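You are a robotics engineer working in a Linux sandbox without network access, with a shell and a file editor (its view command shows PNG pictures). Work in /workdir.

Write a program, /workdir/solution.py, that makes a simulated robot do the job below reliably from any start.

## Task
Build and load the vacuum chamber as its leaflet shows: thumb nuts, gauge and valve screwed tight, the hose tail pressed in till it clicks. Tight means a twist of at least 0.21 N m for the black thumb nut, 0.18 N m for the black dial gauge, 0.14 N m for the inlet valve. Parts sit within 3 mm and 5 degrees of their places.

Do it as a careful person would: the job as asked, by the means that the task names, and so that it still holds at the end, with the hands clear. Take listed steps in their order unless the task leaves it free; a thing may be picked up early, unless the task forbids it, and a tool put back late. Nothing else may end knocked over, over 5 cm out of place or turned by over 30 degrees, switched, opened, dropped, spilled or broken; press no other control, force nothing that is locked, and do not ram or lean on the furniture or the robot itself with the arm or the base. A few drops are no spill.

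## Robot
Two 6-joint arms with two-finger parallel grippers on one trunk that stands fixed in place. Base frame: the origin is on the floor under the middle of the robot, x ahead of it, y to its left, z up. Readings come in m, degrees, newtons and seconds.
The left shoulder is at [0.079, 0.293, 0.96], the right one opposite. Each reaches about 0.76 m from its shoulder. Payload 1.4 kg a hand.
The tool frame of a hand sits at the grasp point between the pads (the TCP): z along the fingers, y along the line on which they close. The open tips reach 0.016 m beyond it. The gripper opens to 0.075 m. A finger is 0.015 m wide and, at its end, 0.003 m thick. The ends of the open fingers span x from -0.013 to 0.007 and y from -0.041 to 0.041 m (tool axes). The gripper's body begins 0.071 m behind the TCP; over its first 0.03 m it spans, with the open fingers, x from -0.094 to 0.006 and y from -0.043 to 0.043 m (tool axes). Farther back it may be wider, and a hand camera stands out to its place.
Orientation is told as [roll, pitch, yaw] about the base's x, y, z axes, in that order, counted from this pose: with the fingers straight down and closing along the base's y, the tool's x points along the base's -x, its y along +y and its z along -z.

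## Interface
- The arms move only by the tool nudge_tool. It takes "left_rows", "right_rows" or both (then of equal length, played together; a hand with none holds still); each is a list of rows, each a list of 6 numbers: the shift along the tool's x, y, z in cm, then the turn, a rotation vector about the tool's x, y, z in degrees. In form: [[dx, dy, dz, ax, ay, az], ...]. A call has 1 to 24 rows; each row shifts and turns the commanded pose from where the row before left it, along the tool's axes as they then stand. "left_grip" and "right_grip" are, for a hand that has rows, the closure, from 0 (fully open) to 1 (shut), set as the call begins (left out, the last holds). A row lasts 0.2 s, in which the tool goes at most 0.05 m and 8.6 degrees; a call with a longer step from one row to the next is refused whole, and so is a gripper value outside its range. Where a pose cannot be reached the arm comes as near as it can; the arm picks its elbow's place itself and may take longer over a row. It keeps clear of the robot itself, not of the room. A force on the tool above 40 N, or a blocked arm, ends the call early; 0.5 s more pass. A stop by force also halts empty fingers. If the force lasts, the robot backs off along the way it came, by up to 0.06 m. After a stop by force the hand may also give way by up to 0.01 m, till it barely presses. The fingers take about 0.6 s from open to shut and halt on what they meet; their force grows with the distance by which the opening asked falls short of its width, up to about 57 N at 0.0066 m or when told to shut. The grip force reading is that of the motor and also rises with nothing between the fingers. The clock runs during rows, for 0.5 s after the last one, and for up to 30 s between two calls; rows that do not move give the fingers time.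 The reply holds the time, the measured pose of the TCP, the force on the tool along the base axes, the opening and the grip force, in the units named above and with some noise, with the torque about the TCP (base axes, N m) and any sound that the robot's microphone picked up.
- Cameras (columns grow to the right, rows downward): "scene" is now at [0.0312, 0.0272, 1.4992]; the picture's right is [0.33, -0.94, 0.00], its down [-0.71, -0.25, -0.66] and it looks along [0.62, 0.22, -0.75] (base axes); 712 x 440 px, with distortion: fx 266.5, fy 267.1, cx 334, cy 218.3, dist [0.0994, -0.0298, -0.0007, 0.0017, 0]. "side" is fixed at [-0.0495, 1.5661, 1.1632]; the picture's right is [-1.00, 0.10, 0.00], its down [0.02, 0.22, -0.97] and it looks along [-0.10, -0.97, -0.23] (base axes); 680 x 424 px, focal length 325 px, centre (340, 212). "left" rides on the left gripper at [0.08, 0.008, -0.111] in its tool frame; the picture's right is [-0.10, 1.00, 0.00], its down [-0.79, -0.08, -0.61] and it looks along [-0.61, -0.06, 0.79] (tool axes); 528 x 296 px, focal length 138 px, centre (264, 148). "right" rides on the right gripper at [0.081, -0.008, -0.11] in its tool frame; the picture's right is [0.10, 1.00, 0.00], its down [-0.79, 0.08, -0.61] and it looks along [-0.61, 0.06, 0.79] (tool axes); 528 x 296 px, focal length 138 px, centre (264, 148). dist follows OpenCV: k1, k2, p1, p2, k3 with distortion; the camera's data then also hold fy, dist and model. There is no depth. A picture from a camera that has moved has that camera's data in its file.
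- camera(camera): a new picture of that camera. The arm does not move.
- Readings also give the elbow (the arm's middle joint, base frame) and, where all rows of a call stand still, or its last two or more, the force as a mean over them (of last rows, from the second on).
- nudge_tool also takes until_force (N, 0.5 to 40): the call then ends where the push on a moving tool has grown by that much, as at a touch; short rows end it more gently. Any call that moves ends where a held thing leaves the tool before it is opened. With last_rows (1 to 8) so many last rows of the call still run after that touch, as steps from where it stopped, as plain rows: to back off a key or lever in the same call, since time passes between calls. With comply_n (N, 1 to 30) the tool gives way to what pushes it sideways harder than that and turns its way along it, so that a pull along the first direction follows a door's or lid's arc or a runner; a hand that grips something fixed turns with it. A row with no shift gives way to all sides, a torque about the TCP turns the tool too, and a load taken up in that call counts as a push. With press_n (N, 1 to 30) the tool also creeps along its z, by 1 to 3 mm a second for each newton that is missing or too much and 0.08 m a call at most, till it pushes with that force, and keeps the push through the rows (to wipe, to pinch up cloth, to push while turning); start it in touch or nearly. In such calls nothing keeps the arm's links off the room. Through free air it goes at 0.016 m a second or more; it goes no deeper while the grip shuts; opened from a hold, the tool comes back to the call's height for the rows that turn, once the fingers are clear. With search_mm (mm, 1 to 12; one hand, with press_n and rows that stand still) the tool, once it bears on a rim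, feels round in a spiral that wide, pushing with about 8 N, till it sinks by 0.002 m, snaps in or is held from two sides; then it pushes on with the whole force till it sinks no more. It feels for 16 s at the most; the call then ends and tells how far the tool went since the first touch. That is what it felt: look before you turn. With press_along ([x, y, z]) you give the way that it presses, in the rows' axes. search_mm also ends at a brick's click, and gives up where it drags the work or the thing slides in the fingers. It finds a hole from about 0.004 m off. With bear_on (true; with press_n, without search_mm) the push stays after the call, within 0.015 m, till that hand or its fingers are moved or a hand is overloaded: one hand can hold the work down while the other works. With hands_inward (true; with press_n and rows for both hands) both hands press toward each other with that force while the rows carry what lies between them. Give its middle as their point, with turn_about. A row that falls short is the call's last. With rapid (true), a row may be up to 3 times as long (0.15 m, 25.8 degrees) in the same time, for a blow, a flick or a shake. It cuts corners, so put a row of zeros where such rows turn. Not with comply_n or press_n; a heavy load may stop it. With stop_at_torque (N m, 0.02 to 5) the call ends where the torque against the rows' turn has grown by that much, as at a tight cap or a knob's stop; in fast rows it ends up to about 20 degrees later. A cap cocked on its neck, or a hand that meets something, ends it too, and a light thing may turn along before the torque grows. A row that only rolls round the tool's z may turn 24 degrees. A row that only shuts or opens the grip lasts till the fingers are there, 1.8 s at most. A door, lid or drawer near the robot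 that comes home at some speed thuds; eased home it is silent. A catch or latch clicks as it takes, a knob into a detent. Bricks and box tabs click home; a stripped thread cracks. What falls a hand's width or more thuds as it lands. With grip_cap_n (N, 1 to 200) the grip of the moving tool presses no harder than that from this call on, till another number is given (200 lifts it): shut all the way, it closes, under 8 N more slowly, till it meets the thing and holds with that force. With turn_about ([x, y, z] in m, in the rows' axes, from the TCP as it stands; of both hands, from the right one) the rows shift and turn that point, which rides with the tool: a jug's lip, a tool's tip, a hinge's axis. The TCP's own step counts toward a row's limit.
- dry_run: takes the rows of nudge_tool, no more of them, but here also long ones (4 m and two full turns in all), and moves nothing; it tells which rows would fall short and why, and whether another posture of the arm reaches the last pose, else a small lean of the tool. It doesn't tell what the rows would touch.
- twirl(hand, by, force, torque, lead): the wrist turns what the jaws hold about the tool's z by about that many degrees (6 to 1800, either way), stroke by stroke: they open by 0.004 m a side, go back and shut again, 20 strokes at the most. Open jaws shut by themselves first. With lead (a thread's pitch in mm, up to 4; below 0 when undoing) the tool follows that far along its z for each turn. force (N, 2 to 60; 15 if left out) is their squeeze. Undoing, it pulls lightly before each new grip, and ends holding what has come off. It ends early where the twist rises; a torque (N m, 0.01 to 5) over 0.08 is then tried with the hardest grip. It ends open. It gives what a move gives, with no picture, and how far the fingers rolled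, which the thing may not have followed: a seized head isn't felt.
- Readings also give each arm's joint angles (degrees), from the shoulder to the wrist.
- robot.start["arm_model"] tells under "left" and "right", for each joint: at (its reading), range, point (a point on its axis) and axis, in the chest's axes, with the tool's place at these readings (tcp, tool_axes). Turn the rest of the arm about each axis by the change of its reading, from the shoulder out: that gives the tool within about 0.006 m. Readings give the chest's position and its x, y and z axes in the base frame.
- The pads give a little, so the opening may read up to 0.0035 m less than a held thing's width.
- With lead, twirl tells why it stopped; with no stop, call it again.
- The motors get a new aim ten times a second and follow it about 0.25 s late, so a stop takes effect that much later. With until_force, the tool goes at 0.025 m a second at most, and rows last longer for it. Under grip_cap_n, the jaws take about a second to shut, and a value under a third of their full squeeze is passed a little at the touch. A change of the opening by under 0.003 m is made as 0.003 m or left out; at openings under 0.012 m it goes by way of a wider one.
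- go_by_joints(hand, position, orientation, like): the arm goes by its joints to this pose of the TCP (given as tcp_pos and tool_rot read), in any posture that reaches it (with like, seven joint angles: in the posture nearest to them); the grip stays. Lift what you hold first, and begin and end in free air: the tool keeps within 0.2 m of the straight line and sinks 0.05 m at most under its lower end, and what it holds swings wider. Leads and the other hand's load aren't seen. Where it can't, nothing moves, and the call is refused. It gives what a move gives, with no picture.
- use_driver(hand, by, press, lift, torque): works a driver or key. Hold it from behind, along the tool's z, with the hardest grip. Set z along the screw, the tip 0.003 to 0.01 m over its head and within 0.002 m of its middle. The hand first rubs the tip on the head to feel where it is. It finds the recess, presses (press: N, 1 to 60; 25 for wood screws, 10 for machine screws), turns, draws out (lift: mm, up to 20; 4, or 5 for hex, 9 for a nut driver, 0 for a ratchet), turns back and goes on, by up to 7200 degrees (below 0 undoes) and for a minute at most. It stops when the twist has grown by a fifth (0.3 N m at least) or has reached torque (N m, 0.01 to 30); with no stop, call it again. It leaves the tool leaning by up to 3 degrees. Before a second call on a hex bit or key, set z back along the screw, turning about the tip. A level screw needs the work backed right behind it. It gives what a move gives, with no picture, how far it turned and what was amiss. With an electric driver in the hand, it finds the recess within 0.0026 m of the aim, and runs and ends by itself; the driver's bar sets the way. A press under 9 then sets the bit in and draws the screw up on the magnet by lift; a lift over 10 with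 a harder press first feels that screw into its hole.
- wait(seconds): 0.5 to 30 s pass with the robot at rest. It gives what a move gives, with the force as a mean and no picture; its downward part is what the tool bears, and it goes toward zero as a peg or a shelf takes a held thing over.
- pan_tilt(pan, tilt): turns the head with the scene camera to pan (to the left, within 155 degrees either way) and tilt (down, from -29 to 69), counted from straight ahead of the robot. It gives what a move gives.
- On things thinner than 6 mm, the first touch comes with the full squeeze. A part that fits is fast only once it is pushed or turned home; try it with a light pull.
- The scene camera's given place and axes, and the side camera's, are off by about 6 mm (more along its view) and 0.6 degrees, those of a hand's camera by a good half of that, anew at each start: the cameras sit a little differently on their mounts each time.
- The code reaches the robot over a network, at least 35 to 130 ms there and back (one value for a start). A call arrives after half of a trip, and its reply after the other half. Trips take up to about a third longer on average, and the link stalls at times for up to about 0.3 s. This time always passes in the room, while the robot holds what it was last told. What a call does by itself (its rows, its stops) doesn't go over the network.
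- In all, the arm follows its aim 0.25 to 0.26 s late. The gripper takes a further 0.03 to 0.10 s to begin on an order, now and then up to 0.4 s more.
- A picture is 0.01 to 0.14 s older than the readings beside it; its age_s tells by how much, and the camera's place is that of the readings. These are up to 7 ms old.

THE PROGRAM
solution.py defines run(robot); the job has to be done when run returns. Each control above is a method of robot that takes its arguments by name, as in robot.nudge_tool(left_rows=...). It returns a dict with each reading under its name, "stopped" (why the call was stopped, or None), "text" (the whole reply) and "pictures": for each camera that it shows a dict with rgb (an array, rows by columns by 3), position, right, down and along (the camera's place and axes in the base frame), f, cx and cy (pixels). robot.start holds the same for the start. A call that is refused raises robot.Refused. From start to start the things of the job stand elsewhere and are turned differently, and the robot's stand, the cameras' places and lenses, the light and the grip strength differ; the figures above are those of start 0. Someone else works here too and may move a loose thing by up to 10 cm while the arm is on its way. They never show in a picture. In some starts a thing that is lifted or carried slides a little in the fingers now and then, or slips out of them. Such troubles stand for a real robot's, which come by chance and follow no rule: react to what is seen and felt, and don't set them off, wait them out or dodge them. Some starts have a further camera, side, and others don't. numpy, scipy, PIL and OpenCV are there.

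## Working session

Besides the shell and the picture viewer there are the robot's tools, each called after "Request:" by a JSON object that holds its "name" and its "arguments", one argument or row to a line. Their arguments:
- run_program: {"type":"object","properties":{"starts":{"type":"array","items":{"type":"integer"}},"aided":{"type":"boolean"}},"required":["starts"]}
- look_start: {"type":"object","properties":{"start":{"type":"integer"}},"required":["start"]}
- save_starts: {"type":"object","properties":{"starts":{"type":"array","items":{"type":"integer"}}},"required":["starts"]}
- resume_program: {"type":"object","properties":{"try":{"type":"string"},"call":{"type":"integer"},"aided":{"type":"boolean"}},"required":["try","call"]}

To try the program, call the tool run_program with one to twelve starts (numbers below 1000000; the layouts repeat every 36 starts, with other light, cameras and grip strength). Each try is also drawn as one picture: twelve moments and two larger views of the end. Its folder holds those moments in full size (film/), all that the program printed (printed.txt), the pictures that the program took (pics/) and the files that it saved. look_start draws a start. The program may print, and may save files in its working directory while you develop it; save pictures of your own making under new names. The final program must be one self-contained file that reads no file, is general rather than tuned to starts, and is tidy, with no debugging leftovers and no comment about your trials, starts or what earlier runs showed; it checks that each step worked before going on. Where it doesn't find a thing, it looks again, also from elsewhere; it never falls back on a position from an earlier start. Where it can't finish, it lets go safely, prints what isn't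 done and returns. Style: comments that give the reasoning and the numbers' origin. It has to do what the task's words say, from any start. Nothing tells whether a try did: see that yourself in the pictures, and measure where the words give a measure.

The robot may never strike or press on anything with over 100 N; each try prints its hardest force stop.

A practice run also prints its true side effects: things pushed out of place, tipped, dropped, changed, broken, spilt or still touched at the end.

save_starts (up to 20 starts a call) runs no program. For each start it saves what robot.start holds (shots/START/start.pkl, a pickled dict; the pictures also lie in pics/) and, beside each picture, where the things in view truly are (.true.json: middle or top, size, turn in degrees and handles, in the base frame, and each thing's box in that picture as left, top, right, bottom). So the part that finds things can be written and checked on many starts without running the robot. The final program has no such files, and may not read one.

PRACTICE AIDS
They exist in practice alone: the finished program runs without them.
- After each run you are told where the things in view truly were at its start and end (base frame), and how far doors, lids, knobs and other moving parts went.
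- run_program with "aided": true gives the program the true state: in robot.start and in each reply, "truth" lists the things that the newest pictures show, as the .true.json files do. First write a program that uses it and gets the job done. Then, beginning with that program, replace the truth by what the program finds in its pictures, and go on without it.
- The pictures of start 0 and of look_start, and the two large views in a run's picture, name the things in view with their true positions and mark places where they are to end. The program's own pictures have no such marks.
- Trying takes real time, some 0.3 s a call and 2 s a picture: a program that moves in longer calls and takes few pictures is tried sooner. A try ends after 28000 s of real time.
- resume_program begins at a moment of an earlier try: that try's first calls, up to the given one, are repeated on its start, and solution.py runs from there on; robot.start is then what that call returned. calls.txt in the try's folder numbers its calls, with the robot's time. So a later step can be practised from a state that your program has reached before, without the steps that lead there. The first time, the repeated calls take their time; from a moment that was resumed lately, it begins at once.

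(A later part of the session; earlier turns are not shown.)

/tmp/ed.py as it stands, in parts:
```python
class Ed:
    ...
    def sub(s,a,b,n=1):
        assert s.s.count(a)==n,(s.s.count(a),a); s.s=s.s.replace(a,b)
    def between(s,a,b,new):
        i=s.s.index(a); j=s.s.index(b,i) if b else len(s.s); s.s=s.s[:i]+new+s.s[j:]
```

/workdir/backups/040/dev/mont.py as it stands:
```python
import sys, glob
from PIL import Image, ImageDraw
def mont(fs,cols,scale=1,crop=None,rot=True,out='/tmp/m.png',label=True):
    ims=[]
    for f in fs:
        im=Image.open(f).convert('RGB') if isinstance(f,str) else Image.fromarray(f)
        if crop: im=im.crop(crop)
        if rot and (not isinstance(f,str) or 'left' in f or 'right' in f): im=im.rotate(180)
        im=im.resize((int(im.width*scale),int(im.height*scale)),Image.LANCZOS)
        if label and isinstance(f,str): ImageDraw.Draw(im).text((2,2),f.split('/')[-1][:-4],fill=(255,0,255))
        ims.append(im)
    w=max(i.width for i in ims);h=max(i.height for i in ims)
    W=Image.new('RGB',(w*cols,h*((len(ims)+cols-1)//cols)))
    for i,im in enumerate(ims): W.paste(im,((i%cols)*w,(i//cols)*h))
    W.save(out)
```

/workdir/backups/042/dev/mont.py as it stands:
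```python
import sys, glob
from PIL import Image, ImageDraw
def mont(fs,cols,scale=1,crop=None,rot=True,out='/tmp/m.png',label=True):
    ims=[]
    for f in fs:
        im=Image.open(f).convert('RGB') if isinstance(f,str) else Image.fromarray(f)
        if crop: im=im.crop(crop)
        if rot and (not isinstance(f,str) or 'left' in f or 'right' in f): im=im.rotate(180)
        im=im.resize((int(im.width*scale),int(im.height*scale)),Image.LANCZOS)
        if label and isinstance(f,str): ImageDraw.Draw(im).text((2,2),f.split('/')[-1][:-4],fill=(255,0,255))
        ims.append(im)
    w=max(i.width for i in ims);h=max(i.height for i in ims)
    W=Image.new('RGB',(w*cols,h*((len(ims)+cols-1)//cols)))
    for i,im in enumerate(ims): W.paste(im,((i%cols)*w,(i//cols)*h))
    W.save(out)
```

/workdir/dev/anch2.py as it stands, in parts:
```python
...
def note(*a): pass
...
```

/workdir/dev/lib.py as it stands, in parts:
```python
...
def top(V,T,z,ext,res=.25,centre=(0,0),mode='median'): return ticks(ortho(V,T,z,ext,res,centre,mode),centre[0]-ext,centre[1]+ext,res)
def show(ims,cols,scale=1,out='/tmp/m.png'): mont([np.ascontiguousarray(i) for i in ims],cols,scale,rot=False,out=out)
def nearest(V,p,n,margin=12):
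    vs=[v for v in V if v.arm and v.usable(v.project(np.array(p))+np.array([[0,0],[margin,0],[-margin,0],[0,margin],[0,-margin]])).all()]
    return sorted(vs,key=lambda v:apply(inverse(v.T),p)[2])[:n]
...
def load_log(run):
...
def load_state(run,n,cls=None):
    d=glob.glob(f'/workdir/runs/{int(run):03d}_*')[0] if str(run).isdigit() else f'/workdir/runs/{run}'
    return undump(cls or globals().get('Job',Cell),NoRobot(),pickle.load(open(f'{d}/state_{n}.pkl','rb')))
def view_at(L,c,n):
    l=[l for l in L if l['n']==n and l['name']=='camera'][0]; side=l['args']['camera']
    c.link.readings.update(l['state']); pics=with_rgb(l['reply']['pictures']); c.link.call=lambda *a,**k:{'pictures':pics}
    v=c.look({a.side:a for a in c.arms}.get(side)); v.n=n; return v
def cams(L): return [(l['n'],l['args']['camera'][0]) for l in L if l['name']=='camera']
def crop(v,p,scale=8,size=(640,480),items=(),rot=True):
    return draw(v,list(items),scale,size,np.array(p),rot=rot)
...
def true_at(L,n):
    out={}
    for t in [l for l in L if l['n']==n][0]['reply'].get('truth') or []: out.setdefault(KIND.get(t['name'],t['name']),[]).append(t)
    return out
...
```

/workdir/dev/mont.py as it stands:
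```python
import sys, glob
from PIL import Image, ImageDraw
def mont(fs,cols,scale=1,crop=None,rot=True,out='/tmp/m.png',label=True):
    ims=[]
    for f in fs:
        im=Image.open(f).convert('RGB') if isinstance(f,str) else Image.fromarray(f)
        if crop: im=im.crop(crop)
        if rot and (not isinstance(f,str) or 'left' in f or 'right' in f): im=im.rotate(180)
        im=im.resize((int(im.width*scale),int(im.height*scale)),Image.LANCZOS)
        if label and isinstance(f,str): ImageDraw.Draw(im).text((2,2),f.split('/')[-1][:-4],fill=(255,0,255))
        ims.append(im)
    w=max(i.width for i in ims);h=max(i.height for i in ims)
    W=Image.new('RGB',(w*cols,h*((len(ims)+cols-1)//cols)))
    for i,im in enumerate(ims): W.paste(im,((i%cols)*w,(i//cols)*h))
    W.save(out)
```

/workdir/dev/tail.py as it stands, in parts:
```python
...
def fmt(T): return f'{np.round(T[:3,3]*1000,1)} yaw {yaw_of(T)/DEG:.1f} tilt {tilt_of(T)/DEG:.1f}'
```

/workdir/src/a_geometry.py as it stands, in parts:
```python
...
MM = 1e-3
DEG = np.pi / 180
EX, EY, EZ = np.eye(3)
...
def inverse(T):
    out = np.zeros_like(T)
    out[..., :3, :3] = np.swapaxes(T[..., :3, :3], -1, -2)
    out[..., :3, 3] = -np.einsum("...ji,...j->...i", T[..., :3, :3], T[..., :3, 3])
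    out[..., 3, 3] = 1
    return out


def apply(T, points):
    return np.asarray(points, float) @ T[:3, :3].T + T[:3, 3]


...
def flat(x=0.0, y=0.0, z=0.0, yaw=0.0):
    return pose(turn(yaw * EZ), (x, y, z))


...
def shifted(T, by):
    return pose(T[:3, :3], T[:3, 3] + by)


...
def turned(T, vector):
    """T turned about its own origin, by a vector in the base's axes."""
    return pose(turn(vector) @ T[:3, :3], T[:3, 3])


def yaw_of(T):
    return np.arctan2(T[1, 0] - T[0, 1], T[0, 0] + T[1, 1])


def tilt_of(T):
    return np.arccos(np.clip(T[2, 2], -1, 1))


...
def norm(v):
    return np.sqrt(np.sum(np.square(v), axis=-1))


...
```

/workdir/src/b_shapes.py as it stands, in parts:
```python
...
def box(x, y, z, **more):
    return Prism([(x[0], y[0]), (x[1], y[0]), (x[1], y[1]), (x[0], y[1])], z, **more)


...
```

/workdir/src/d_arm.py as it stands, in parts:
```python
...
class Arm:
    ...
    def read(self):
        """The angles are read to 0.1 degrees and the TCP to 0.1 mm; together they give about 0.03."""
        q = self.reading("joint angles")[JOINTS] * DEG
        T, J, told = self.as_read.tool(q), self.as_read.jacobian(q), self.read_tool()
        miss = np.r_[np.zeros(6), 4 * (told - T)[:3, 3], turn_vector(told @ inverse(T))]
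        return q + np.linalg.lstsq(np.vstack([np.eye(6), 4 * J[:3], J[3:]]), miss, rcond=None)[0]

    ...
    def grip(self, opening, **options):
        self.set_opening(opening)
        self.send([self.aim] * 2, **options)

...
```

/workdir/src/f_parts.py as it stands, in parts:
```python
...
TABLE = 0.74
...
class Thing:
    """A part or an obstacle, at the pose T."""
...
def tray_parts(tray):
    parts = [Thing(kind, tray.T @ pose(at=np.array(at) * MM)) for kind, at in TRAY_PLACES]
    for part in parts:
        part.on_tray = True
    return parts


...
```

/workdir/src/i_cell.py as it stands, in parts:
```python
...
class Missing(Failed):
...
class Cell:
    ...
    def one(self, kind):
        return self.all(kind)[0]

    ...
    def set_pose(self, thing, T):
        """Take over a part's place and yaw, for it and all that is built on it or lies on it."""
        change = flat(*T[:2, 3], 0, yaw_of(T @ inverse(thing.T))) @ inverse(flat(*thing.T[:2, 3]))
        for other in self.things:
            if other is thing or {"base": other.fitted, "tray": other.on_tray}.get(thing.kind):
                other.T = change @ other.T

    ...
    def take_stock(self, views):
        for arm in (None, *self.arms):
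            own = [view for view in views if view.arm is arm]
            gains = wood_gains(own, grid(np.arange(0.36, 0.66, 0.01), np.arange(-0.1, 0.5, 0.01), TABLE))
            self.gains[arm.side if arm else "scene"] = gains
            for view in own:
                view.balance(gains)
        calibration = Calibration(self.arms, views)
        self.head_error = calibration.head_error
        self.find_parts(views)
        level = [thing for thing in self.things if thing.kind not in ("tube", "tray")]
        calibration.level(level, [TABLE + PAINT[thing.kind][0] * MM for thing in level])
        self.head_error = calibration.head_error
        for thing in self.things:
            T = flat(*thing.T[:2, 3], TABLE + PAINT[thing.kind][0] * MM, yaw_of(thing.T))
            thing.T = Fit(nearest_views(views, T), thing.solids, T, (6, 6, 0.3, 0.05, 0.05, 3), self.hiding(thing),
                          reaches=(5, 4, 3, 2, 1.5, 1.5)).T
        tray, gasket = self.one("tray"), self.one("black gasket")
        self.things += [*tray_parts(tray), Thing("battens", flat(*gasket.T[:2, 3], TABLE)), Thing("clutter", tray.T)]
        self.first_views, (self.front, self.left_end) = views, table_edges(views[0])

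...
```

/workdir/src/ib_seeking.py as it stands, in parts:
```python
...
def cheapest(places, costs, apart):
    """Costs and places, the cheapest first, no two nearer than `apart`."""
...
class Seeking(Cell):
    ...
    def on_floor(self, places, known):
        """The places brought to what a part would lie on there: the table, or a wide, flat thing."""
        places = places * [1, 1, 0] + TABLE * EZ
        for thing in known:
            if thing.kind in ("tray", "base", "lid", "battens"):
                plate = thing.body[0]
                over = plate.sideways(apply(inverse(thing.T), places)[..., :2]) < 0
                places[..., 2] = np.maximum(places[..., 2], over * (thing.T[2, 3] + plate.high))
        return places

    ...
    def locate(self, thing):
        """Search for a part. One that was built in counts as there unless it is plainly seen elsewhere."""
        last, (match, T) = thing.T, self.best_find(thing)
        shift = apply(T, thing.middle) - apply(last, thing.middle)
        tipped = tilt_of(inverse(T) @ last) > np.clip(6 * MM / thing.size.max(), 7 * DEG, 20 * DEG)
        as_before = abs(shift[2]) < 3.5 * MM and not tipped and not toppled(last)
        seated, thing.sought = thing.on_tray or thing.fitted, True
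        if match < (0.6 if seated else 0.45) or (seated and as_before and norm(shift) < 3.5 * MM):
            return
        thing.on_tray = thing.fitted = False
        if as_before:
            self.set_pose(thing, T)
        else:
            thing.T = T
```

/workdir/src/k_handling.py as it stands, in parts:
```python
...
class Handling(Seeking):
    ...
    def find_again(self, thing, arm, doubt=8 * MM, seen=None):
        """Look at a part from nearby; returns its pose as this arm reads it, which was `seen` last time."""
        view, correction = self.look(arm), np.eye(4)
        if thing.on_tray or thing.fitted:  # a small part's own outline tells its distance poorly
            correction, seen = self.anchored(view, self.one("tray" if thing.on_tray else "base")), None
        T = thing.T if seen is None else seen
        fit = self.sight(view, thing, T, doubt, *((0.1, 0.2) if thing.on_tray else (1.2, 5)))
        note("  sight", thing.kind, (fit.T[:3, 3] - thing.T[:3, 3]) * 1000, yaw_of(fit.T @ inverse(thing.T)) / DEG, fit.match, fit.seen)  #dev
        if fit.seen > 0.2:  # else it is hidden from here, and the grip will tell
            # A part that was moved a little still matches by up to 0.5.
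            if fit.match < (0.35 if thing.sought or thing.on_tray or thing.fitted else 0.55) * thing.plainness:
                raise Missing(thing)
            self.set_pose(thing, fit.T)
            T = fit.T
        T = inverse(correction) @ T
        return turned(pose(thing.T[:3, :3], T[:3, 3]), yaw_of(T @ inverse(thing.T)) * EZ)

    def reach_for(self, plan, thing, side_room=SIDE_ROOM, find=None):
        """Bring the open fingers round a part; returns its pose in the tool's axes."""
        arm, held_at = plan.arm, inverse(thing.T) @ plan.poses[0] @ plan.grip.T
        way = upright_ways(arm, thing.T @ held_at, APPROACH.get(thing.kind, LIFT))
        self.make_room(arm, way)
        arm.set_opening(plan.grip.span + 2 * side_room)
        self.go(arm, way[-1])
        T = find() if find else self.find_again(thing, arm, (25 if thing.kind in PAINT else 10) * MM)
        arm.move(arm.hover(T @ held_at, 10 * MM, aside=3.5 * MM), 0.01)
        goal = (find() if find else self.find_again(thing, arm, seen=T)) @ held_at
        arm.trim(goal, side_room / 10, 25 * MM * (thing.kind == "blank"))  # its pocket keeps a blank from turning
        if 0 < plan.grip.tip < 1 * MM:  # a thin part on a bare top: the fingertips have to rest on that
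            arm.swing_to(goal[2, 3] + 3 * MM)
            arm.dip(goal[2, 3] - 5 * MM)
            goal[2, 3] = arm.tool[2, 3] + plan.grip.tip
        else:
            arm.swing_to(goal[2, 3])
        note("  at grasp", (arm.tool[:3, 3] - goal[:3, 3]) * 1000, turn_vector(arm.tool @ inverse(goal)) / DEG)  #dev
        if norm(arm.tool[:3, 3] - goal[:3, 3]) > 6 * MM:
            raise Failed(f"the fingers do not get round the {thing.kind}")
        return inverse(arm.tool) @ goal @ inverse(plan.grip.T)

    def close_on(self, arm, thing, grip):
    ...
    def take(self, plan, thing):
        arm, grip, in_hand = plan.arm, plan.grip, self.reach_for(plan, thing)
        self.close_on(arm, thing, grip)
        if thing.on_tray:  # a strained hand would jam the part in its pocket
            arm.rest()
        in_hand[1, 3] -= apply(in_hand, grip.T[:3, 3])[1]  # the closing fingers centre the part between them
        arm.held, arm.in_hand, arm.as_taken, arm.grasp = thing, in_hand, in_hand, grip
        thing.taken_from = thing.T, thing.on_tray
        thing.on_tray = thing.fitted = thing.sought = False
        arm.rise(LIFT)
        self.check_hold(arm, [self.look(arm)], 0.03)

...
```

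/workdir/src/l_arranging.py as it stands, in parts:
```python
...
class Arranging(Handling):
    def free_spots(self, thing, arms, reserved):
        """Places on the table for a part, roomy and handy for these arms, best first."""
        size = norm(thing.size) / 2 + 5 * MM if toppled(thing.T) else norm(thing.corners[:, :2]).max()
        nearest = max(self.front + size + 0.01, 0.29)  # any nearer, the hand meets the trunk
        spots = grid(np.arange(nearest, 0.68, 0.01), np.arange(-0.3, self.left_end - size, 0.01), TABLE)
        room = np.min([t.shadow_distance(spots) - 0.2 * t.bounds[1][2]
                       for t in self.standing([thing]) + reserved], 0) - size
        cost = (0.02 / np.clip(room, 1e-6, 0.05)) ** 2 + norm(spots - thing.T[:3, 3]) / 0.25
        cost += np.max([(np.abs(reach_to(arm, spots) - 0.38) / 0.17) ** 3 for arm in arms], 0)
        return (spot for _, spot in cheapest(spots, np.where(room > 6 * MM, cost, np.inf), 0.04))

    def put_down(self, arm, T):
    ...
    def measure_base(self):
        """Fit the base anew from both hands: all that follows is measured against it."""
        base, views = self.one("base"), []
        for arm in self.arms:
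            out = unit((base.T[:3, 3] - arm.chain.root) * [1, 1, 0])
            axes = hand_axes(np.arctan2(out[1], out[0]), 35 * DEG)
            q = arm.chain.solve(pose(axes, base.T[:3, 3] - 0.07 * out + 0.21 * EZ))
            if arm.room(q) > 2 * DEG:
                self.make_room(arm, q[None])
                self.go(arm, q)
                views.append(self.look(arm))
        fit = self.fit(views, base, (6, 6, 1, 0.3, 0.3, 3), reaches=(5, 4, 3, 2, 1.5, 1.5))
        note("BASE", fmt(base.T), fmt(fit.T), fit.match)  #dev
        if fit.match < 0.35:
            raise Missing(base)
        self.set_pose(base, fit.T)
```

```bash
cd /workdir && cat dev/heldev.py; cat dev/und.py; grep -n '"lid"' -A12 src/b_shapes.py src/f_parts.py | head -70
```

```text
"""python dev/heldev.py kinds RUN...: error of the held part against its seat, by truth"""
exec(open('/workdir/dev/lib.py').read())
import re
NAME={v:k for k,v in KIND.items()}
def note(*a): pass
if os.environ.get('V'): exec(open(os.environ['V']).read())
def tr(l,kind,near):
    c=[t for t in l['state']['truth'] if t['name']==NAME[kind]]
    if not c: return None
    t=min(c,key=lambda t:norm(np.array(t['centre'])-near)); return t if norm(np.array(t['centre'])-near)<.1 else None
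ALL=[]
for run in sys.argv[2:]:
    L=load_log(run); N=open(f'/workdir/runs/{run}/notes.txt').read().split('\n'); by={l['n']:l for l in L}
    for i,line in enumerate(N):
        m=re.match(r'\s*(\d+) CHECKPOINT took (\w+)',line)
        if not m or m[2] not in sys.argv[1]: continue
        n=int(m[1]); c=load_state(run,n); arm=[a for a in c.arms if a.held][0]; t=arm.held; seat=c.seat_for(t.kind); arm.in_hand=arm.as_taken
        end=next(int(x.split()[0]) for x in N[i:] if 'hook touch' in x or ' under ' in x)
        B=[x for l in L if l['n']<=end for x in l['reply'].get('truth') or [] if x['name']=='chamber base'][-1]
        BT=flat(*B['centre'][:2],TABLE,B['yaw']*DEG); rod=apply(BT@inverse(c.one('base').T),seat.target.T[:3,3]); out=[]
        for k in [k for k,s in cams(L) if n<=k<=end and s==arm.side[0]]:
            v=view_at(L,c,k)
            if k==n: c.check_hold(arm,[v],.03); continue
            mouth=c.sight_seat(arm,seat,[arm]); mid=apply(arm.part,[0,0,(t.bounds[0][2]+t.bounds[1][2])/2]); T=tr(by[k],t.kind,mid)
            if T is None: continue
            e=((mid-mouth[:3,3])-(np.array(T['centre'])-rod))*1000; y=unit(arm.tool[:3,1]*[1,1,0]); x=np.cross(y,EZ)
            out=[e@x,e@y,e[2],tilt_of(inverse(mouth)@arm.part)/DEG-T['tilt']]
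        if out: ALL.append(out); print(run[-7:],n,t.kind,arm.side[0],np.round(out,1))
A=np.array(ALL); print('mean',A.mean(0),'sd',A.std(0))
"""true place of a part at each peck, in the base's axes: python dev/und.py RUN kind a b"""
exec(open('/workdir/dev/lib.py').read())
np.set_printoptions(precision=1)
run,kind,a,b=sys.argv[1],sys.argv[2],int(sys.argv[3]),int(sys.argv[4]); L=load_log(run)
for l in open(f'/workdir/runs/{run}/notes.txt'):
    w=l.split()
    if w and w[0].isdigit() and a<=int(w[0])<=b and any(k in l for k in (' under ','SITS',' down ','FAILED')):
        tr=true_at(L,int(w[0]))
        if kind in tr and 'base' in tr:
            B=np.array(tr['base'][0]['centre'][:2]); t=min(tr[kind],key=lambda t:norm(t['centre'][:2]-B))
            print(' '.join(w)[:70].ljust(70),'| true',np.r_[(t['centre'][:2]-B),t['foot_top_z'][0]-TABLE]*1000,'tilt',t['tilt'],'yaw',t['yaw']-tr['base'][0]['yaw'])
src/f_parts.py:87:    "lid": (lid_solids(), 1),
src/f_parts.py-88-    "washer": ([Round(11, (0, 2), edges=""), mark(11, 2.1), mark(4.45, 2.1)], 0),
src/f_parts.py-89-    "nut": ([Round(14.8, (5.9, 15.4), tone=DARK), Round(9, (0, 5.9), edges=""), mark(4, 15.4, tone=DARK),
src/f_parts.py-90-             mark(8.6, -0.05, tone=BRASS), mark(4, -0.05, tone=DARK)], 0),
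src/f_parts.py-91-    "ring": ([Round(10, (0, 3), hole=6.8, edges="tbT", tone=BLUE)], 0),
src/f_parts.py-92-    "gauge": (gauge_solids(), 1),
src/f_parts.py-93-    "valve": (valve_solids(), 1),
src/f_parts.py-94-    "tail": ([Round(7.4, (0, 9.6)), Round(4.2, (9.6, 33), edges="ts"), stem(4.2)], 0),
src/f_parts.py-95-    "rod": ([Round(3.9, (-12, 0), edges="s"), mark(3.9, 0.05)], 0),  # its free end
src/f_parts.py-96-    "port": ([Round(13, (-9.5, -RECESS), edges=""), mark(7, 0.05 - RECESS, tone=DARK)], 0),  # its top
src/f_parts.py-97-    "collar": ([Round(13, (-9.5, 0), edges=""), Round(18.3, (-10, -9.5), edges="t", tone=BRASS)], 0),  # of a port
src/f_parts.py-98-    "tray": ([box((-141.6, 147.8), (-26, 94), (0, TRAY_TOP), edges="tb")], 1),
src/f_parts.py-99-}
--
src/f_parts.py:103:    "lid": [solid for solid in SHAPES["lid"][0] if not solid.clear] + [Round(20, (-12, 0))],
src/f_parts.py-104-    "battens": [Round(70, (0, 8))],  # under the black gasket; a fingertip may rest on them
src/f_parts.py-105-    "clutter": [box((190, 600), (-60, 130), (0, 45)), box((170, 600), (130, 400), (0, 100))],  # right of the tray
src/f_parts.py-106-    "tray": SHAPES["tray"][0] + [Round(5.5, (TRAY_TOP, 26), at=at) for at in PEGS],
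src/f_parts.py-107-}
src/f_parts.py:108:PLAINNESS = {"tube": 0.5, "base": 0.65, "lid": 0.65, "valve": 0.65, "gauge": 0.65}  # how well its edges show
src/f_parts.py-109-# Other ways to lie after a fall, the easiest to right first: (tilt about y, turn about its own axis), in degrees.
src/f_parts.py-110-# At 28, 105 and 150 degrees it stays only if propped; let go so, it drops into the rest listed before.
src/f_parts.py-111-RESTS = {"blank": [(90, 0)], "tube": [(90, 0)], "nut": [(28, 0), (90, 0), (105, 0), (180, 0)],
src/f_parts.py-112-         "cradle": [(28, 0), (28, 90), (90, 0), (105, 0), (90, 90), (180, 0)],
src/f_parts.py-113-         "sinker": [(28, 0), (28, 90), (90, 0), (90, 90), (124, 90), (150, 90), (180, 0)],
src/f_parts.py-114-         "valve": [(60, 90), (90, -15), (90, -90), (90, -165), (116, 90), (180, 0)],
src/f_parts.py-115-         "gauge": [(68, 0), (68, 180), (90, 90), (90, -90)], "tail": [(90, 0), (97, 0)]}
src/f_parts.py-116-REVERSIBLE = ("blank", "washer", "ring", "black gasket", "tube")
src/f_parts.py-117-STEMMED = ("valve", "gauge", "tail")  # these hardly stand on the table
src/f_parts.py-118-
src/f_parts.py-119-
src/f_parts.py-120-class Thing:
```

```bash
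cd /workdir && cat > /tmp/a.py <<'E'
exec(open('/workdir/dev/lib.py').read())
run='042_start38'; L=load_log(run)
for n in (386,388,397,398,399,400,401,402,403,404,405,406,408,410,411,413,417,420,424):
    t=true_at(L,n).get('lid')
    l=[l for l in L if l['n']==n][0]
    print(n,l['name'],t and (t[0]['centre'],t[0]['yaw'],t[0]['tilt']))
c=load_state(run,413); print(fmt(c.one('lid').taken_from[0]), fmt(c.arms[1].part))
ims=[]
for n in (406,408):
    v=view_at(L,c,n); T=c.one('lid').taken_from[0]; ims.append(crop(v,T[:3,3],4,(760,480),[(c.one('lid').solids,T)]))
for n in (413,417):
    v=view_at(L,c,n); T=c.arms[1].part; ims.append(crop(v,T[:3,3],4,(760,480),[(c.one('lid').solids,T)]))
show(ims,2)
E
rm -f /tmp/m.png; python /tmp/a.py
```

```text
386 camera ([0.678, -0.107, 0.76], -86.0, 0)
388 camera ([0.678, -0.107, 0.76], -86.0, 0)
397 camera ([0.679, -0.106, 0.788], -86.0, 0)
398 nudge_tool ([0.657, -0.068, 0.781], -120.0, 0)
399 nudge_tool ([0.66, -0.066, 0.766], -120.0, 1)
400 nudge_tool ([0.659, -0.067, 0.761], -120.0, 0)
401 nudge_tool ([0.659, -0.067, 0.76], -120.0, 0)
402 nudge_tool ([0.659, -0.067, 0.76], -120.0, 0)
403 nudge_tool ([0.659, -0.066, 0.76], -119.0, 6)
404 nudge_tool ([0.659, -0.066, 0.76], -119.0, 8)
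405 nudge_tool ([0.659, -0.066, 0.76], -119.0, 8)
406 camera ([0.659, -0.066, 0.76], -119.0, 8)
408 camera ([0.659, -0.066, 0.76], -119.0, 8)
410 nudge_tool ([0.659, -0.066, 0.76], -119.0, 2)
411 nudge_tool ([0.661, -0.068, 0.76], -125.0, 2)
413 camera ([0.661, -0.068, 0.782], -125.0, 2)
417 camera ([0.462, 0.086, 0.916], -178.0, 1)
420 camera ([0.464, 0.085, 0.918], -178.0, 1)
424 camera ([0.465, 0.083, 0.913], -179.0, 1)
[651.6 -65.1 752. ] yaw -129.1 tilt 0.0 [651.4 -63.3 778.1] yaw -128.4 tilt 0.4
```

View /tmp/m.png

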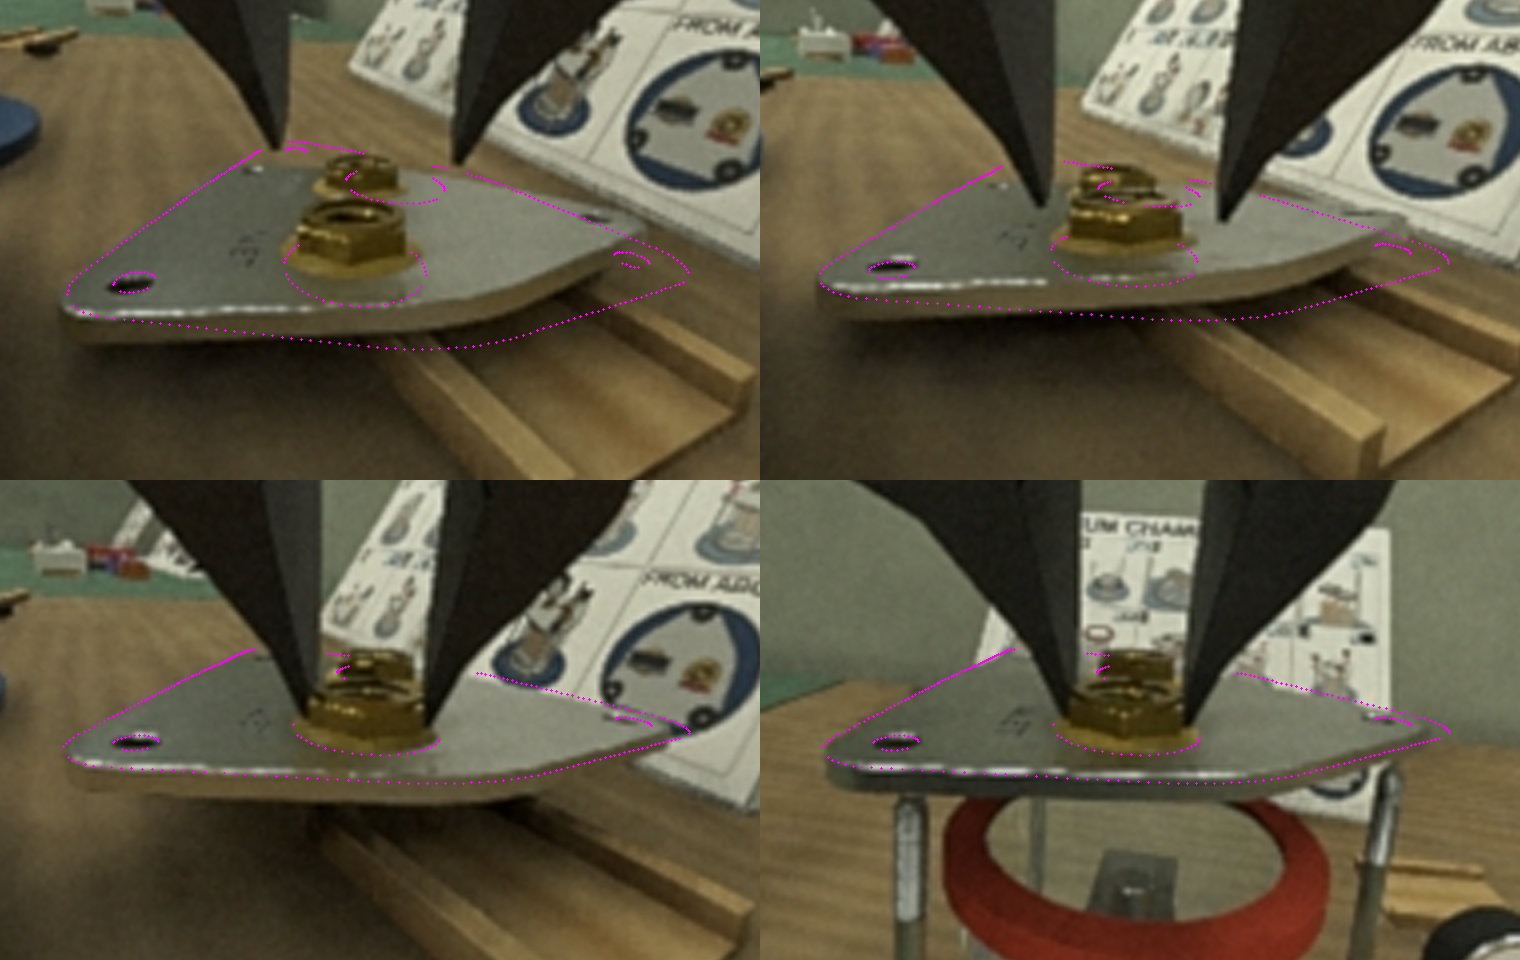

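```bash
cd /workdir && grep -h "sight lid" runs/0[234]*/notes.txt | awk '{print $(NF-1)}' | sort -n | tr '\n' ' ' | cut -c1-700; echo; grep -c "ASIDE lid" runs/0[234]*/notes.txt | grep -v ":0"; grep -h "at grasp" runs/04[012]*/notes.txt | tr -d '[]' | awk '{a=sqrt($7^2+$8^2); b=sqrt($9^2); if(b>1.5||a>2) print}' | head -20; grep -c "at grasp" runs/042*/notes.txt | tr '\n' ' '; sed -n 120,180p src/f_parts.py; grep -n "def lid_solids" -A14 src/f_parts.py; ls /tmp/dry* 2>/dev/null | head -3; cat dev/dryall.sh
```

```text
0.36 0.36 0.39 0.39 0.71 0.71 0.71 0.72 0.72 0.72 0.72 0.73 0.73 0.73 0.73 0.78 0.79 0.80 0.81 0.81 0.81 0.81 0.81 0.82 0.82 0.82 0.83 0.83 0.83 0.83 0.84 0.84 0.85 0.85 0.85 0.86 0.86 0.86 0.86 0.87 0.87 0.87 0.87 0.87 0.87 0.88 0.88 0.88 0.88 0.89 0.90 0.90 0.90 0.90 0.91 0.91 0.91 0.92 0.92 0.92 0.92 0.92 0.92 0.92 0.92 0.93 0.93 0.93 0.93 0.93 0.93 0.93 0.93 0.93 0.94 0.94 0.94 0.94 0.94 0.94 0.95 0.95 0.95 0.95 0.95 0.95 0.95 0.95 0.96 0.96 0.96 0.96 0.96 0.96 0.97 0.97 0.97 0.97 0.97 0.97 0.98 0.98 0.98 0.98 0.98 0.99 

runs/038_start2/notes.txt:1
runs/042_start38/notes.txt:1
 299   at grasp  1.47 -0.52  1.02 -2.02  1.09 -0.11
  51   at grasp -10.26   3.49  29.01 -1.53  5.35 -1.86
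  79   at grasp -6.56  1.07 31.6   0.69  4.11 -0.69
  97   at grasp -16.04   0.18  -0.21 2.04 4.4  0.18
 114   at grasp  0.81 -0.54  0.34  2.16 -0.97  1.57
 970   at grasp  1.26 -2.52  6.49 -1.73  1.31  5.23
1019   at grasp  0.19 -2.45  6.54 -1.61  0.67  4.97
1042   at grasp  0.17 -1.19  6.15 -1.78  1.13  0.34
1066   at grasp  0.14 -1.65  6.39 -2.24  1.84 -0.31
 410   at grasp 0.36 1.79 0.95 -0.13 -0.41  4.48
 676   at grasp -0.23  0.74 -1.57  0.04  0.04 -1.54
 659   at grasp  0.1  -0.85 -0.05 -0.05 -0.21 -5.25
1102   at grasp -0.16  0.08  0.3   0.77  3.45 -4.53
runs/042_start36/notes.txt:22 runs/042_start37/notes.txt:28 runs/042_start38/notes.txt:27 runs/042_start40/notes.txt:25 runs/042_start43/notes.txt:22 runs/042_start49/notes.txt:25 runs/042_start57/notes.txt:26 runs/042_start59/notes.txt:24 class Thing:
    """A part or an obstacle, at the pose T."""

    def __init__(self, kind, T, body=None):
        self.kind, self.T = kind, T
        self.solids, self.symmetry = SHAPES.get(kind, ([], 1))
        self.body = body or BODIES.get(kind) or [s for s in self.solids if not s.clear]
        self.corners = np.vstack([apply(s.frame, np.column_stack([ring, np.full(len(ring), z)]))
                                  for s in self.body for ring in [s.footprint()]
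                                  for z in np.linspace(s.low, s.high, int((s.high - s.low) / 0.03) + 2)])
        self.bounds, self.plainness = (self.corners.min(0), self.corners.max(0)), PLAINNESS.get(kind, 1)
        self.middle, self.size = np.mean(self.bounds, 0), np.ptp(self.bounds, axis=0)
        self.fitted = self.on_tray = False  # built into the chamber; still in its place on the tray
        self.sought = False  # searched for since it was last handled: a fainter match will then do
        self.taken_from = T, False  # its pose, and whether on the tray, when it was last taken
        self.slack = self.twist = 0.0  # of a screw: its way down to its seat; the last twist read on it

    def distance(self, points, far):
        """Distance of points from the thing; any over `far` may be given as too small, but not under it."""
        p = apply(inverse(self.T), points)
        distance = norm(np.maximum(np.maximum(self.bounds[0] - p, p - self.bounds[1]), 0))
        near = distance < far
        if near.any():
            distance[near] = np.min([s.distance(p[near]) for s in self.body], 0)
        return distance

    def shadow_distance(self, points):
        """Distance of points from the thing as seen from above; negative inside its outline."""
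        hull = ConvexHull(apply(self.T, self.corners)[:, :2]).equations
        return (points[..., :2] @ hull[:, :2].T + hull[:, 2]).max(-1)

    def alike(self, T, any_turn=False):
        """The poses that look the same as T, or all its turns about its own axis."""
        step = 2 * np.pi / self.symmetry if self.symmetry and not any_turn else 10 * DEG
        return [T @ flat(yaw=yaw) for yaw in np.arange(0, 2 * np.pi - 1e-6, step)]

    def rests(self):
        """The rotations in which it can lie, upright first."""
        return [turn(tilt * DEG * EY) @ turn(spin * DEG * EZ) for tilt, spin in [(0, 0)] + RESTS.get(self.kind, [])]

    def laid_out(self, rest, place, step=30 * DEG, every=False):
        """Its poses on a level place, in a rest turned `every` way, or each way that looks different."""
        repeats = 1 if every or abs(rest[2, 2]) < 0.99 else self.symmetry or 360
        T = pose(rest, -np.r_[(rest @ self.middle)[:2], (self.corners @ rest[2]).min()])
        return [flat(*place, yaw) @ T for yaw in np.arange(0, 2 * np.pi / repeats - 1e-6, step)]

    def right_way_up(self, T):
        flip = pose(turn(np.pi * EX), 2 * self.middle[2] * EZ)
        return T @ flip if self.kind in REVERSIBLE and T[2, 2] < -0.1 else T


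def tray_parts(tray):
    parts = [Thing(kind, tray.T @ pose(at=np.array(at) * MM)) for kind, at in TRAY_PLACES]
    for part in parts:
        part.on_tray = True
    return parts


def joined(main, parts):
    """The solids of a thing and of the parts on it, in its own axes."""
    return [solid.moved(inverse(main.T) @ thing.T) for thing in (main, *parts) for solid in thing.solids]
36:def lid_solids():
37-    a = np.arange(72) * 5 * DEG
38-    circle = np.column_stack([np.cos(a), np.sin(a)])
39-    rim = np.vstack([63 * circle] + [14.1 * circle[::3] + at for at in RODS])
40-    solids = [Prism(rim[ConvexHull(rim).vertices], (0, 6), edges="t", tone=STEEL_ON_WOOD)]
41-    solids += [mark(4.6, 6, at=at, tone=DARK) for at in RODS]
42-    for at in PORTS.values():
43-        solids += [Round(18.3, (6, 6.5), at=at, edges="t", tone=BRASS), hexagon(15, (6.5, 16), at=at, edges=""),
44-                   mark(7, 14.7, at=at, tone=DARK)]
45-    return solids
46-
47-
48-def cradle_walls():
49-    return ([box((-37.5, 37.5), (-2, 2), (0, 20), at=(0, 13 * side)) for side in (1, -1)]
50-            + [box((-1.2, 1.2), (-15, 15), (0, 20), at=(x, 0)) for x in (-36.3, -12, 12, 36.3)]
cd /workdir
(OMP_NUM_THREADS=1 python dev/dry.py /tmp/a.png $(seq 0 11) > /tmp/a.txt 2>&1 &  OMP_NUM_THREADS=1 python dev/dry.py /tmp/b.png $(seq 12 23) > /tmp/b.txt 2>&1; wait); cat /tmp/a.txt /tmp/b.txt | sed -E 's/ (was|rin|tai|tub|red|sin|lid)[LR][012]//g; s/ nut[LR][012]//g; s/ val[LR][012]/ v/; s/ gau[LR][0123]/ g/'
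```

```bash
cd /workdir && cat > /tmp/a.py <<'E'
exec(open('/workdir/dev/lib.py').read())
run='042_start38'; L=load_log(run)
print(sorted({t['name'] for l in L for t in l['reply'].get('truth') or []}))
c0=load_state(run,386); T0=c0.one('lid').T; G=c0.one('battens').T
c=load_state(run,1001)
V=[view_at(L,c,n) for n,s in cams(L) if n>780 and s!='s']
vs=nearest(V,T0[:3,3],6)
print([(v.n,round(norm(v.T[:3,3]-T0[:3,3]),2)) for v in vs])
show([top(vs[:1],flat(*T0[:2,3],TABLE),11.5,110,.4),top(vs[1:2],flat(*T0[:2,3],TABLE),11.5,110,.4),top(nearest(V,G[:3,3],1),G,8,110,.4)],3)
E
rm -f /tmp/m.png; python /tmp/a.py
```

```text
['black dial gauge', 'black thumb nut', 'blue sealing ring', 'chamber base', 'chamber lid', 'clear chamber tube', 'flat black gasket', 'inlet valve', 'maple pen blank', 'push-in hose tail', 'red rim gasket', 'steel sinker weight', 'white blank cradle', 'wide steel washer']
[(1247, np.float64(0.23)), (1287, np.float64(0.4)), (861, np.float64(0.37)), (864, np.float64(0.36)), (1250, np.float64(0.33)), (1205, np.float64(0.45))]
```

View /tmp/m.png

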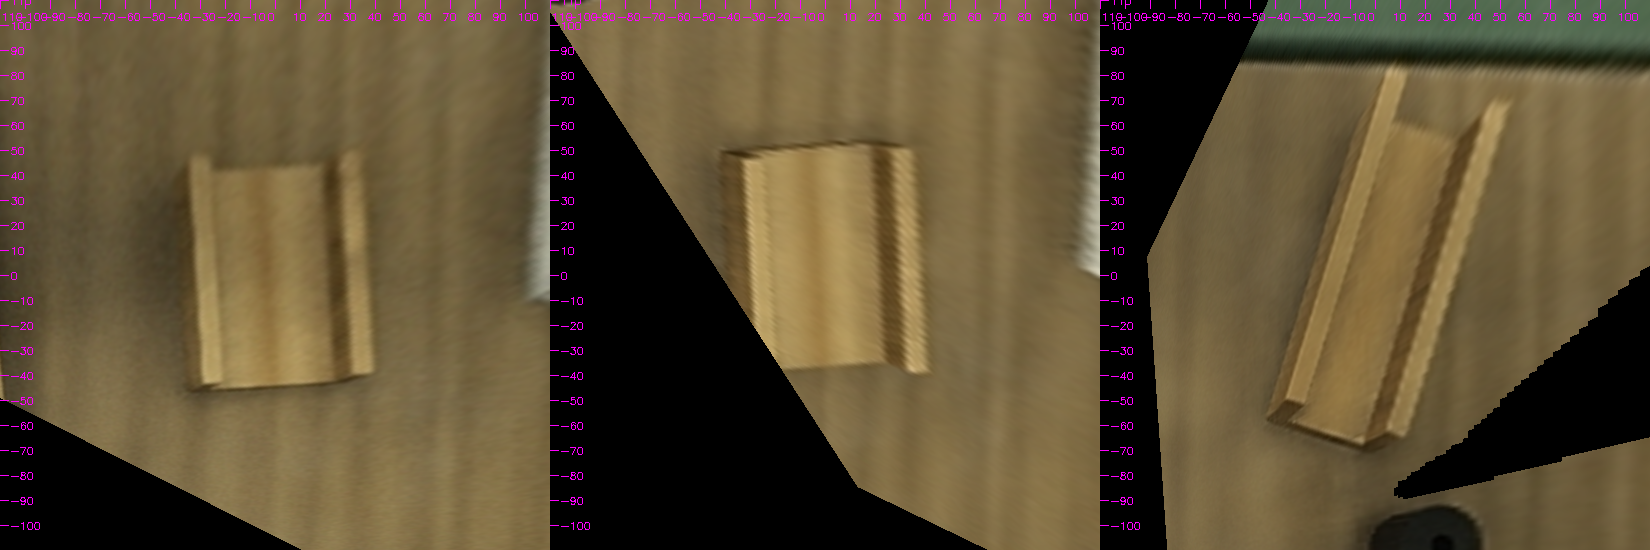

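```bash
cd /workdir && cat > /tmp/e.py <<'E'
exec(open('dev/ed.py').read())
with Ed('src/f_parts.py') as e:
    e.sub('''    "clutter": [box(''','''    "stand": [box((-45, 45), (-34, 34), (0, 11.5))],  # under the lid
    "clutter": [box(''')
    e.sub('''        self.middle, self.size = np.mean(self.bounds, 0), np.ptp(self.bounds, axis=0)
''','''        self.middle, self.size = np.mean(self.bounds, 0) * (EZ if kind == "lid" else 1), np.ptp(self.bounds, axis=0)
''')
with Ed('src/i_cell.py') as e:
    e.sub('''        tray, gasket = self.one("tray"), self.one("black gasket")
        self.things += [*tray_parts(tray), Thing("battens", flat(*gasket.T[:2, 3], TABLE)), Thing("clutter", tray.T)]
''','''        tray, gasket, lid = self.one("tray"), self.one("black gasket"), self.one("lid")
        self.things += [*tray_parts(tray), Thing("clutter", tray.T), Thing("battens", flat(*gasket.T[:2, 3], TABLE)),
                        Thing("stand", flat(*lid.T[:2, 3], TABLE, yaw_of(lid.T)))]
''')
with Ed('src/ib_seeking.py') as e:
    e.sub('("tray", "base", "lid", "battens")','("tray", "base", "lid", "battens", "stand")')
    e.sub('''        tipped = tilt_of(inverse(T) @ last) > np.clip(6 * MM / thing.size.max(), 7 * DEG, 20 * DEG)
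''','''        least = (4 if thing.kind == "lid" else 7) * DEG  # off its stand, the lid leans on the boss under it
        tipped = tilt_of(inverse(T) @ last) > np.clip(6 * MM / thing.size.max(), least, 20 * DEG)
''')
with Ed('src/k_handling.py') as e:
    e.sub('''            if fit.match < (0.35 if thing.sought or thing.on_tray or thing.fitted else 0.55) * thing.plainness:
''','''            least = 0.35 if thing.sought or thing.on_tray or thing.fitted else 0.55
            if fit.match < least * (1 if thing.kind == "lid" else thing.plainness):  # the lid shows well on wood
''')
    e.sub('''        """Bring the open fingers round a part; returns its pose in the tool's axes."""''','''        """Bring the open fingers round a part; returns the grip's pose in the tool's axes."""''')
    e.sub('''        return inverse(arm.tool) @ goal @ inverse(plan.grip.T)
''','''        return inverse(arm.tool) @ goal
''')
    e.sub('''arm, grip, in_hand = plan.arm, plan.grip, self.reach_for(plan, thing)''','''arm, grip, miss = plan.arm, plan.grip, self.reach_for(plan, thing)''')
    e.sub('''        in_hand[1, 3] -= apply(in_hand, grip.T[:3, 3])[1]  # the closing fingers centre the part between them
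''','''        # The closing fingers centre the part between them, and square it.
        in_hand = shifted(turned(miss, np.cross(miss[:3, 1], EY)), -miss[1, 3] * EY) @ inverse(grip.T)
''')
with Ed('src/l_arranging.py') as e:
    e.sub('''        return (spot for _, spot in cheapest(spots, np.where(room > 6 * MM, cost, np.inf), 0.04))
''','''        if thing.kind == "lid":  # only there does it lie level
            yield self.one("stand").T[:3, 3]
        yield from (spot for _, spot in cheapest(spots, np.where(room > 6 * MM, cost, np.inf), 0.04))
''')
    e.between('''        fit = self.fit(views, base, (6, 6, 1, 0.3, 0.3, 3), reaches=(5, 4, 3, 2, 1.5, 1.5))''','''        self.set_pose(base, fit.T)''','''        # It may have slid in the fingers; a centimetre off, its round rims still match by 0.35.
        starts = (base.T @ flat(x * MM, y * MM, 0, yaw * DEG) for x, y, yaw in itertools.product(*[(0, -12, 12)] * 2, (0, -8, 8)))
        fits = [self.fit(views, base, (6, 6, 1, 0.3, 0.3, 3), T, (5, 4, 3, 2, 1.5, 1.5)) for T in starts]
        fit = max(fits, key=lambda fit: fit.match + 0.05 * (fit is fits[0]))
        note("BASE", fmt(base.T), fmt(fit.T), fit.match)  #dev
        if fit.match < (0.35 if base.sought else 0.5):
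            raise Missing(base)
''')
E
python /tmp/e.py && sed -n '/def measure_base/,$p' src/l_arranging.py && cat dev/ed.py && grep -h "^ *[0-9]* BASE" runs/04[0-2]*/notes.txt | cut -c1-130
```

```text
    def measure_base(self):
        """Fit the base anew from both hands: all that follows is measured against it."""
        base, views = self.one("base"), []
        for arm in self.arms:
            out = unit((base.T[:3, 3] - arm.chain.root) * [1, 1, 0])
            axes = hand_axes(np.arctan2(out[1], out[0]), 35 * DEG)
            q = arm.chain.solve(pose(axes, base.T[:3, 3] - 0.07 * out + 0.21 * EZ))
            if arm.room(q) > 2 * DEG:
                self.make_room(arm, q[None])
                self.go(arm, q)
                views.append(self.look(arm))
        # It may have slid in the fingers; a centimetre off, its round rims still match by 0.35.
        starts = (base.T @ flat(x * MM, y * MM, 0, yaw * DEG) for x, y, yaw in itertools.product(*[(0, -12, 12)] * 2, (0, -8, 8)))
        fits = [self.fit(views, base, (6, 6, 1, 0.3, 0.3, 3), T, (5, 4, 3, 2, 1.5, 1.5)) for T in starts]
        fit = max(fits, key=lambda fit: fit.match + 0.05 * (fit is fits[0]))
        note("BASE", fmt(base.T), fmt(fit.T), fit.match)  #dev
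        if fit.match < (0.35 if base.sought else 0.5):
            raise Missing(base)
        self.set_pose(base, fit.T)
class Ed:
    def __init__(s,f): s.f='/workdir/'+f; s.s=open(s.f).read()
    def __enter__(s): return s
    def __exit__(s,t,*a):
        if t is None: open(s.f,'w').write(s.s)
    def sub(s,a,b,n=1):
        assert s.s.count(a)==n,(s.s.count(a),a); s.s=s.s.replace(a,b)
    def between(s,a,b,new):
        i=s.s.index(a); j=s.s.index(b,i) if b else len(s.s); s.s=s.s[:i]+new+s.s[j:]
  81 BASE [466.3 113.9 740.3] yaw -86.0 tilt 0.1 [467.3 115.9 740.7] yaw -85.9 tilt 0.4 0.67
  96 BASE [439.  110.1 740.3] yaw -178.7 tilt 0.1 [439.6 111.8 743.5] yaw -178.7 tilt 0.9 0.70
  80 BASE [407.1  63.  740.2] yaw -86.2 tilt 0.1 [406.1  66.7 742.6] yaw -86.3 tilt 0.6 0.82
  66 BASE [420.2  13.2 740.2] yaw -142.1 tilt 0.1 [423.1  13.  741.7] yaw -146.4 tilt 0.8 0.84
  82 BASE [412.7 101.  740.2] yaw -89.8 tilt 0.1 [416.3 105.5 741.6] yaw -85.7 tilt 0.5 0.68
 124 BASE [470.3  88.9 740.2] yaw -95.5 tilt 0.0 [472.   87.2 741.4] yaw -95.5 tilt 0.6 0.80
  68 BASE [413.1  81.  740.2] yaw -80.7 tilt 0.1 [412.7  82.  740.4] yaw -80.9 tilt 0.6 0.64
 188 BASE [351.6  91.4 740.5] yaw -86.9 tilt 0.0 [353.7  95.6 741.7] yaw -85.8 tilt 1.0 0.82
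 106 BASE [462.6  90.1 739.7] yaw -178.2 tilt 0.1 [461.8  93.2 743.5] yaw 178.6 tilt 1.0 0.76
  78 BASE [406.5  80.5 740.4] yaw -89.4 tilt 0.1 [407.   82.2 741.1] yaw -89.0 tilt 0.6 0.68
 128 BASE [460.4  57.3 739.9] yaw -92.8 tilt 0.1 [461.1  59.4 737.5] yaw -91.4 tilt 0.7 0.36
  76 BASE [465.8 112.3 740.6] yaw -85.6 tilt 0.1 [465.3 115.4 742.7] yaw -85.9 tilt 0.5 0.75
  65 BASE [423.4   8.7 740.4] yaw 87.7 tilt 0.1 [423.2   6.5 742.5] yaw 87.5 tilt 0.6 0.79
  86 BASE [415.2  88.3 740.7] yaw -91.0 tilt 0.1 [416.9  84.6 741.5] yaw -91.2 tilt 0.5 0.66
```

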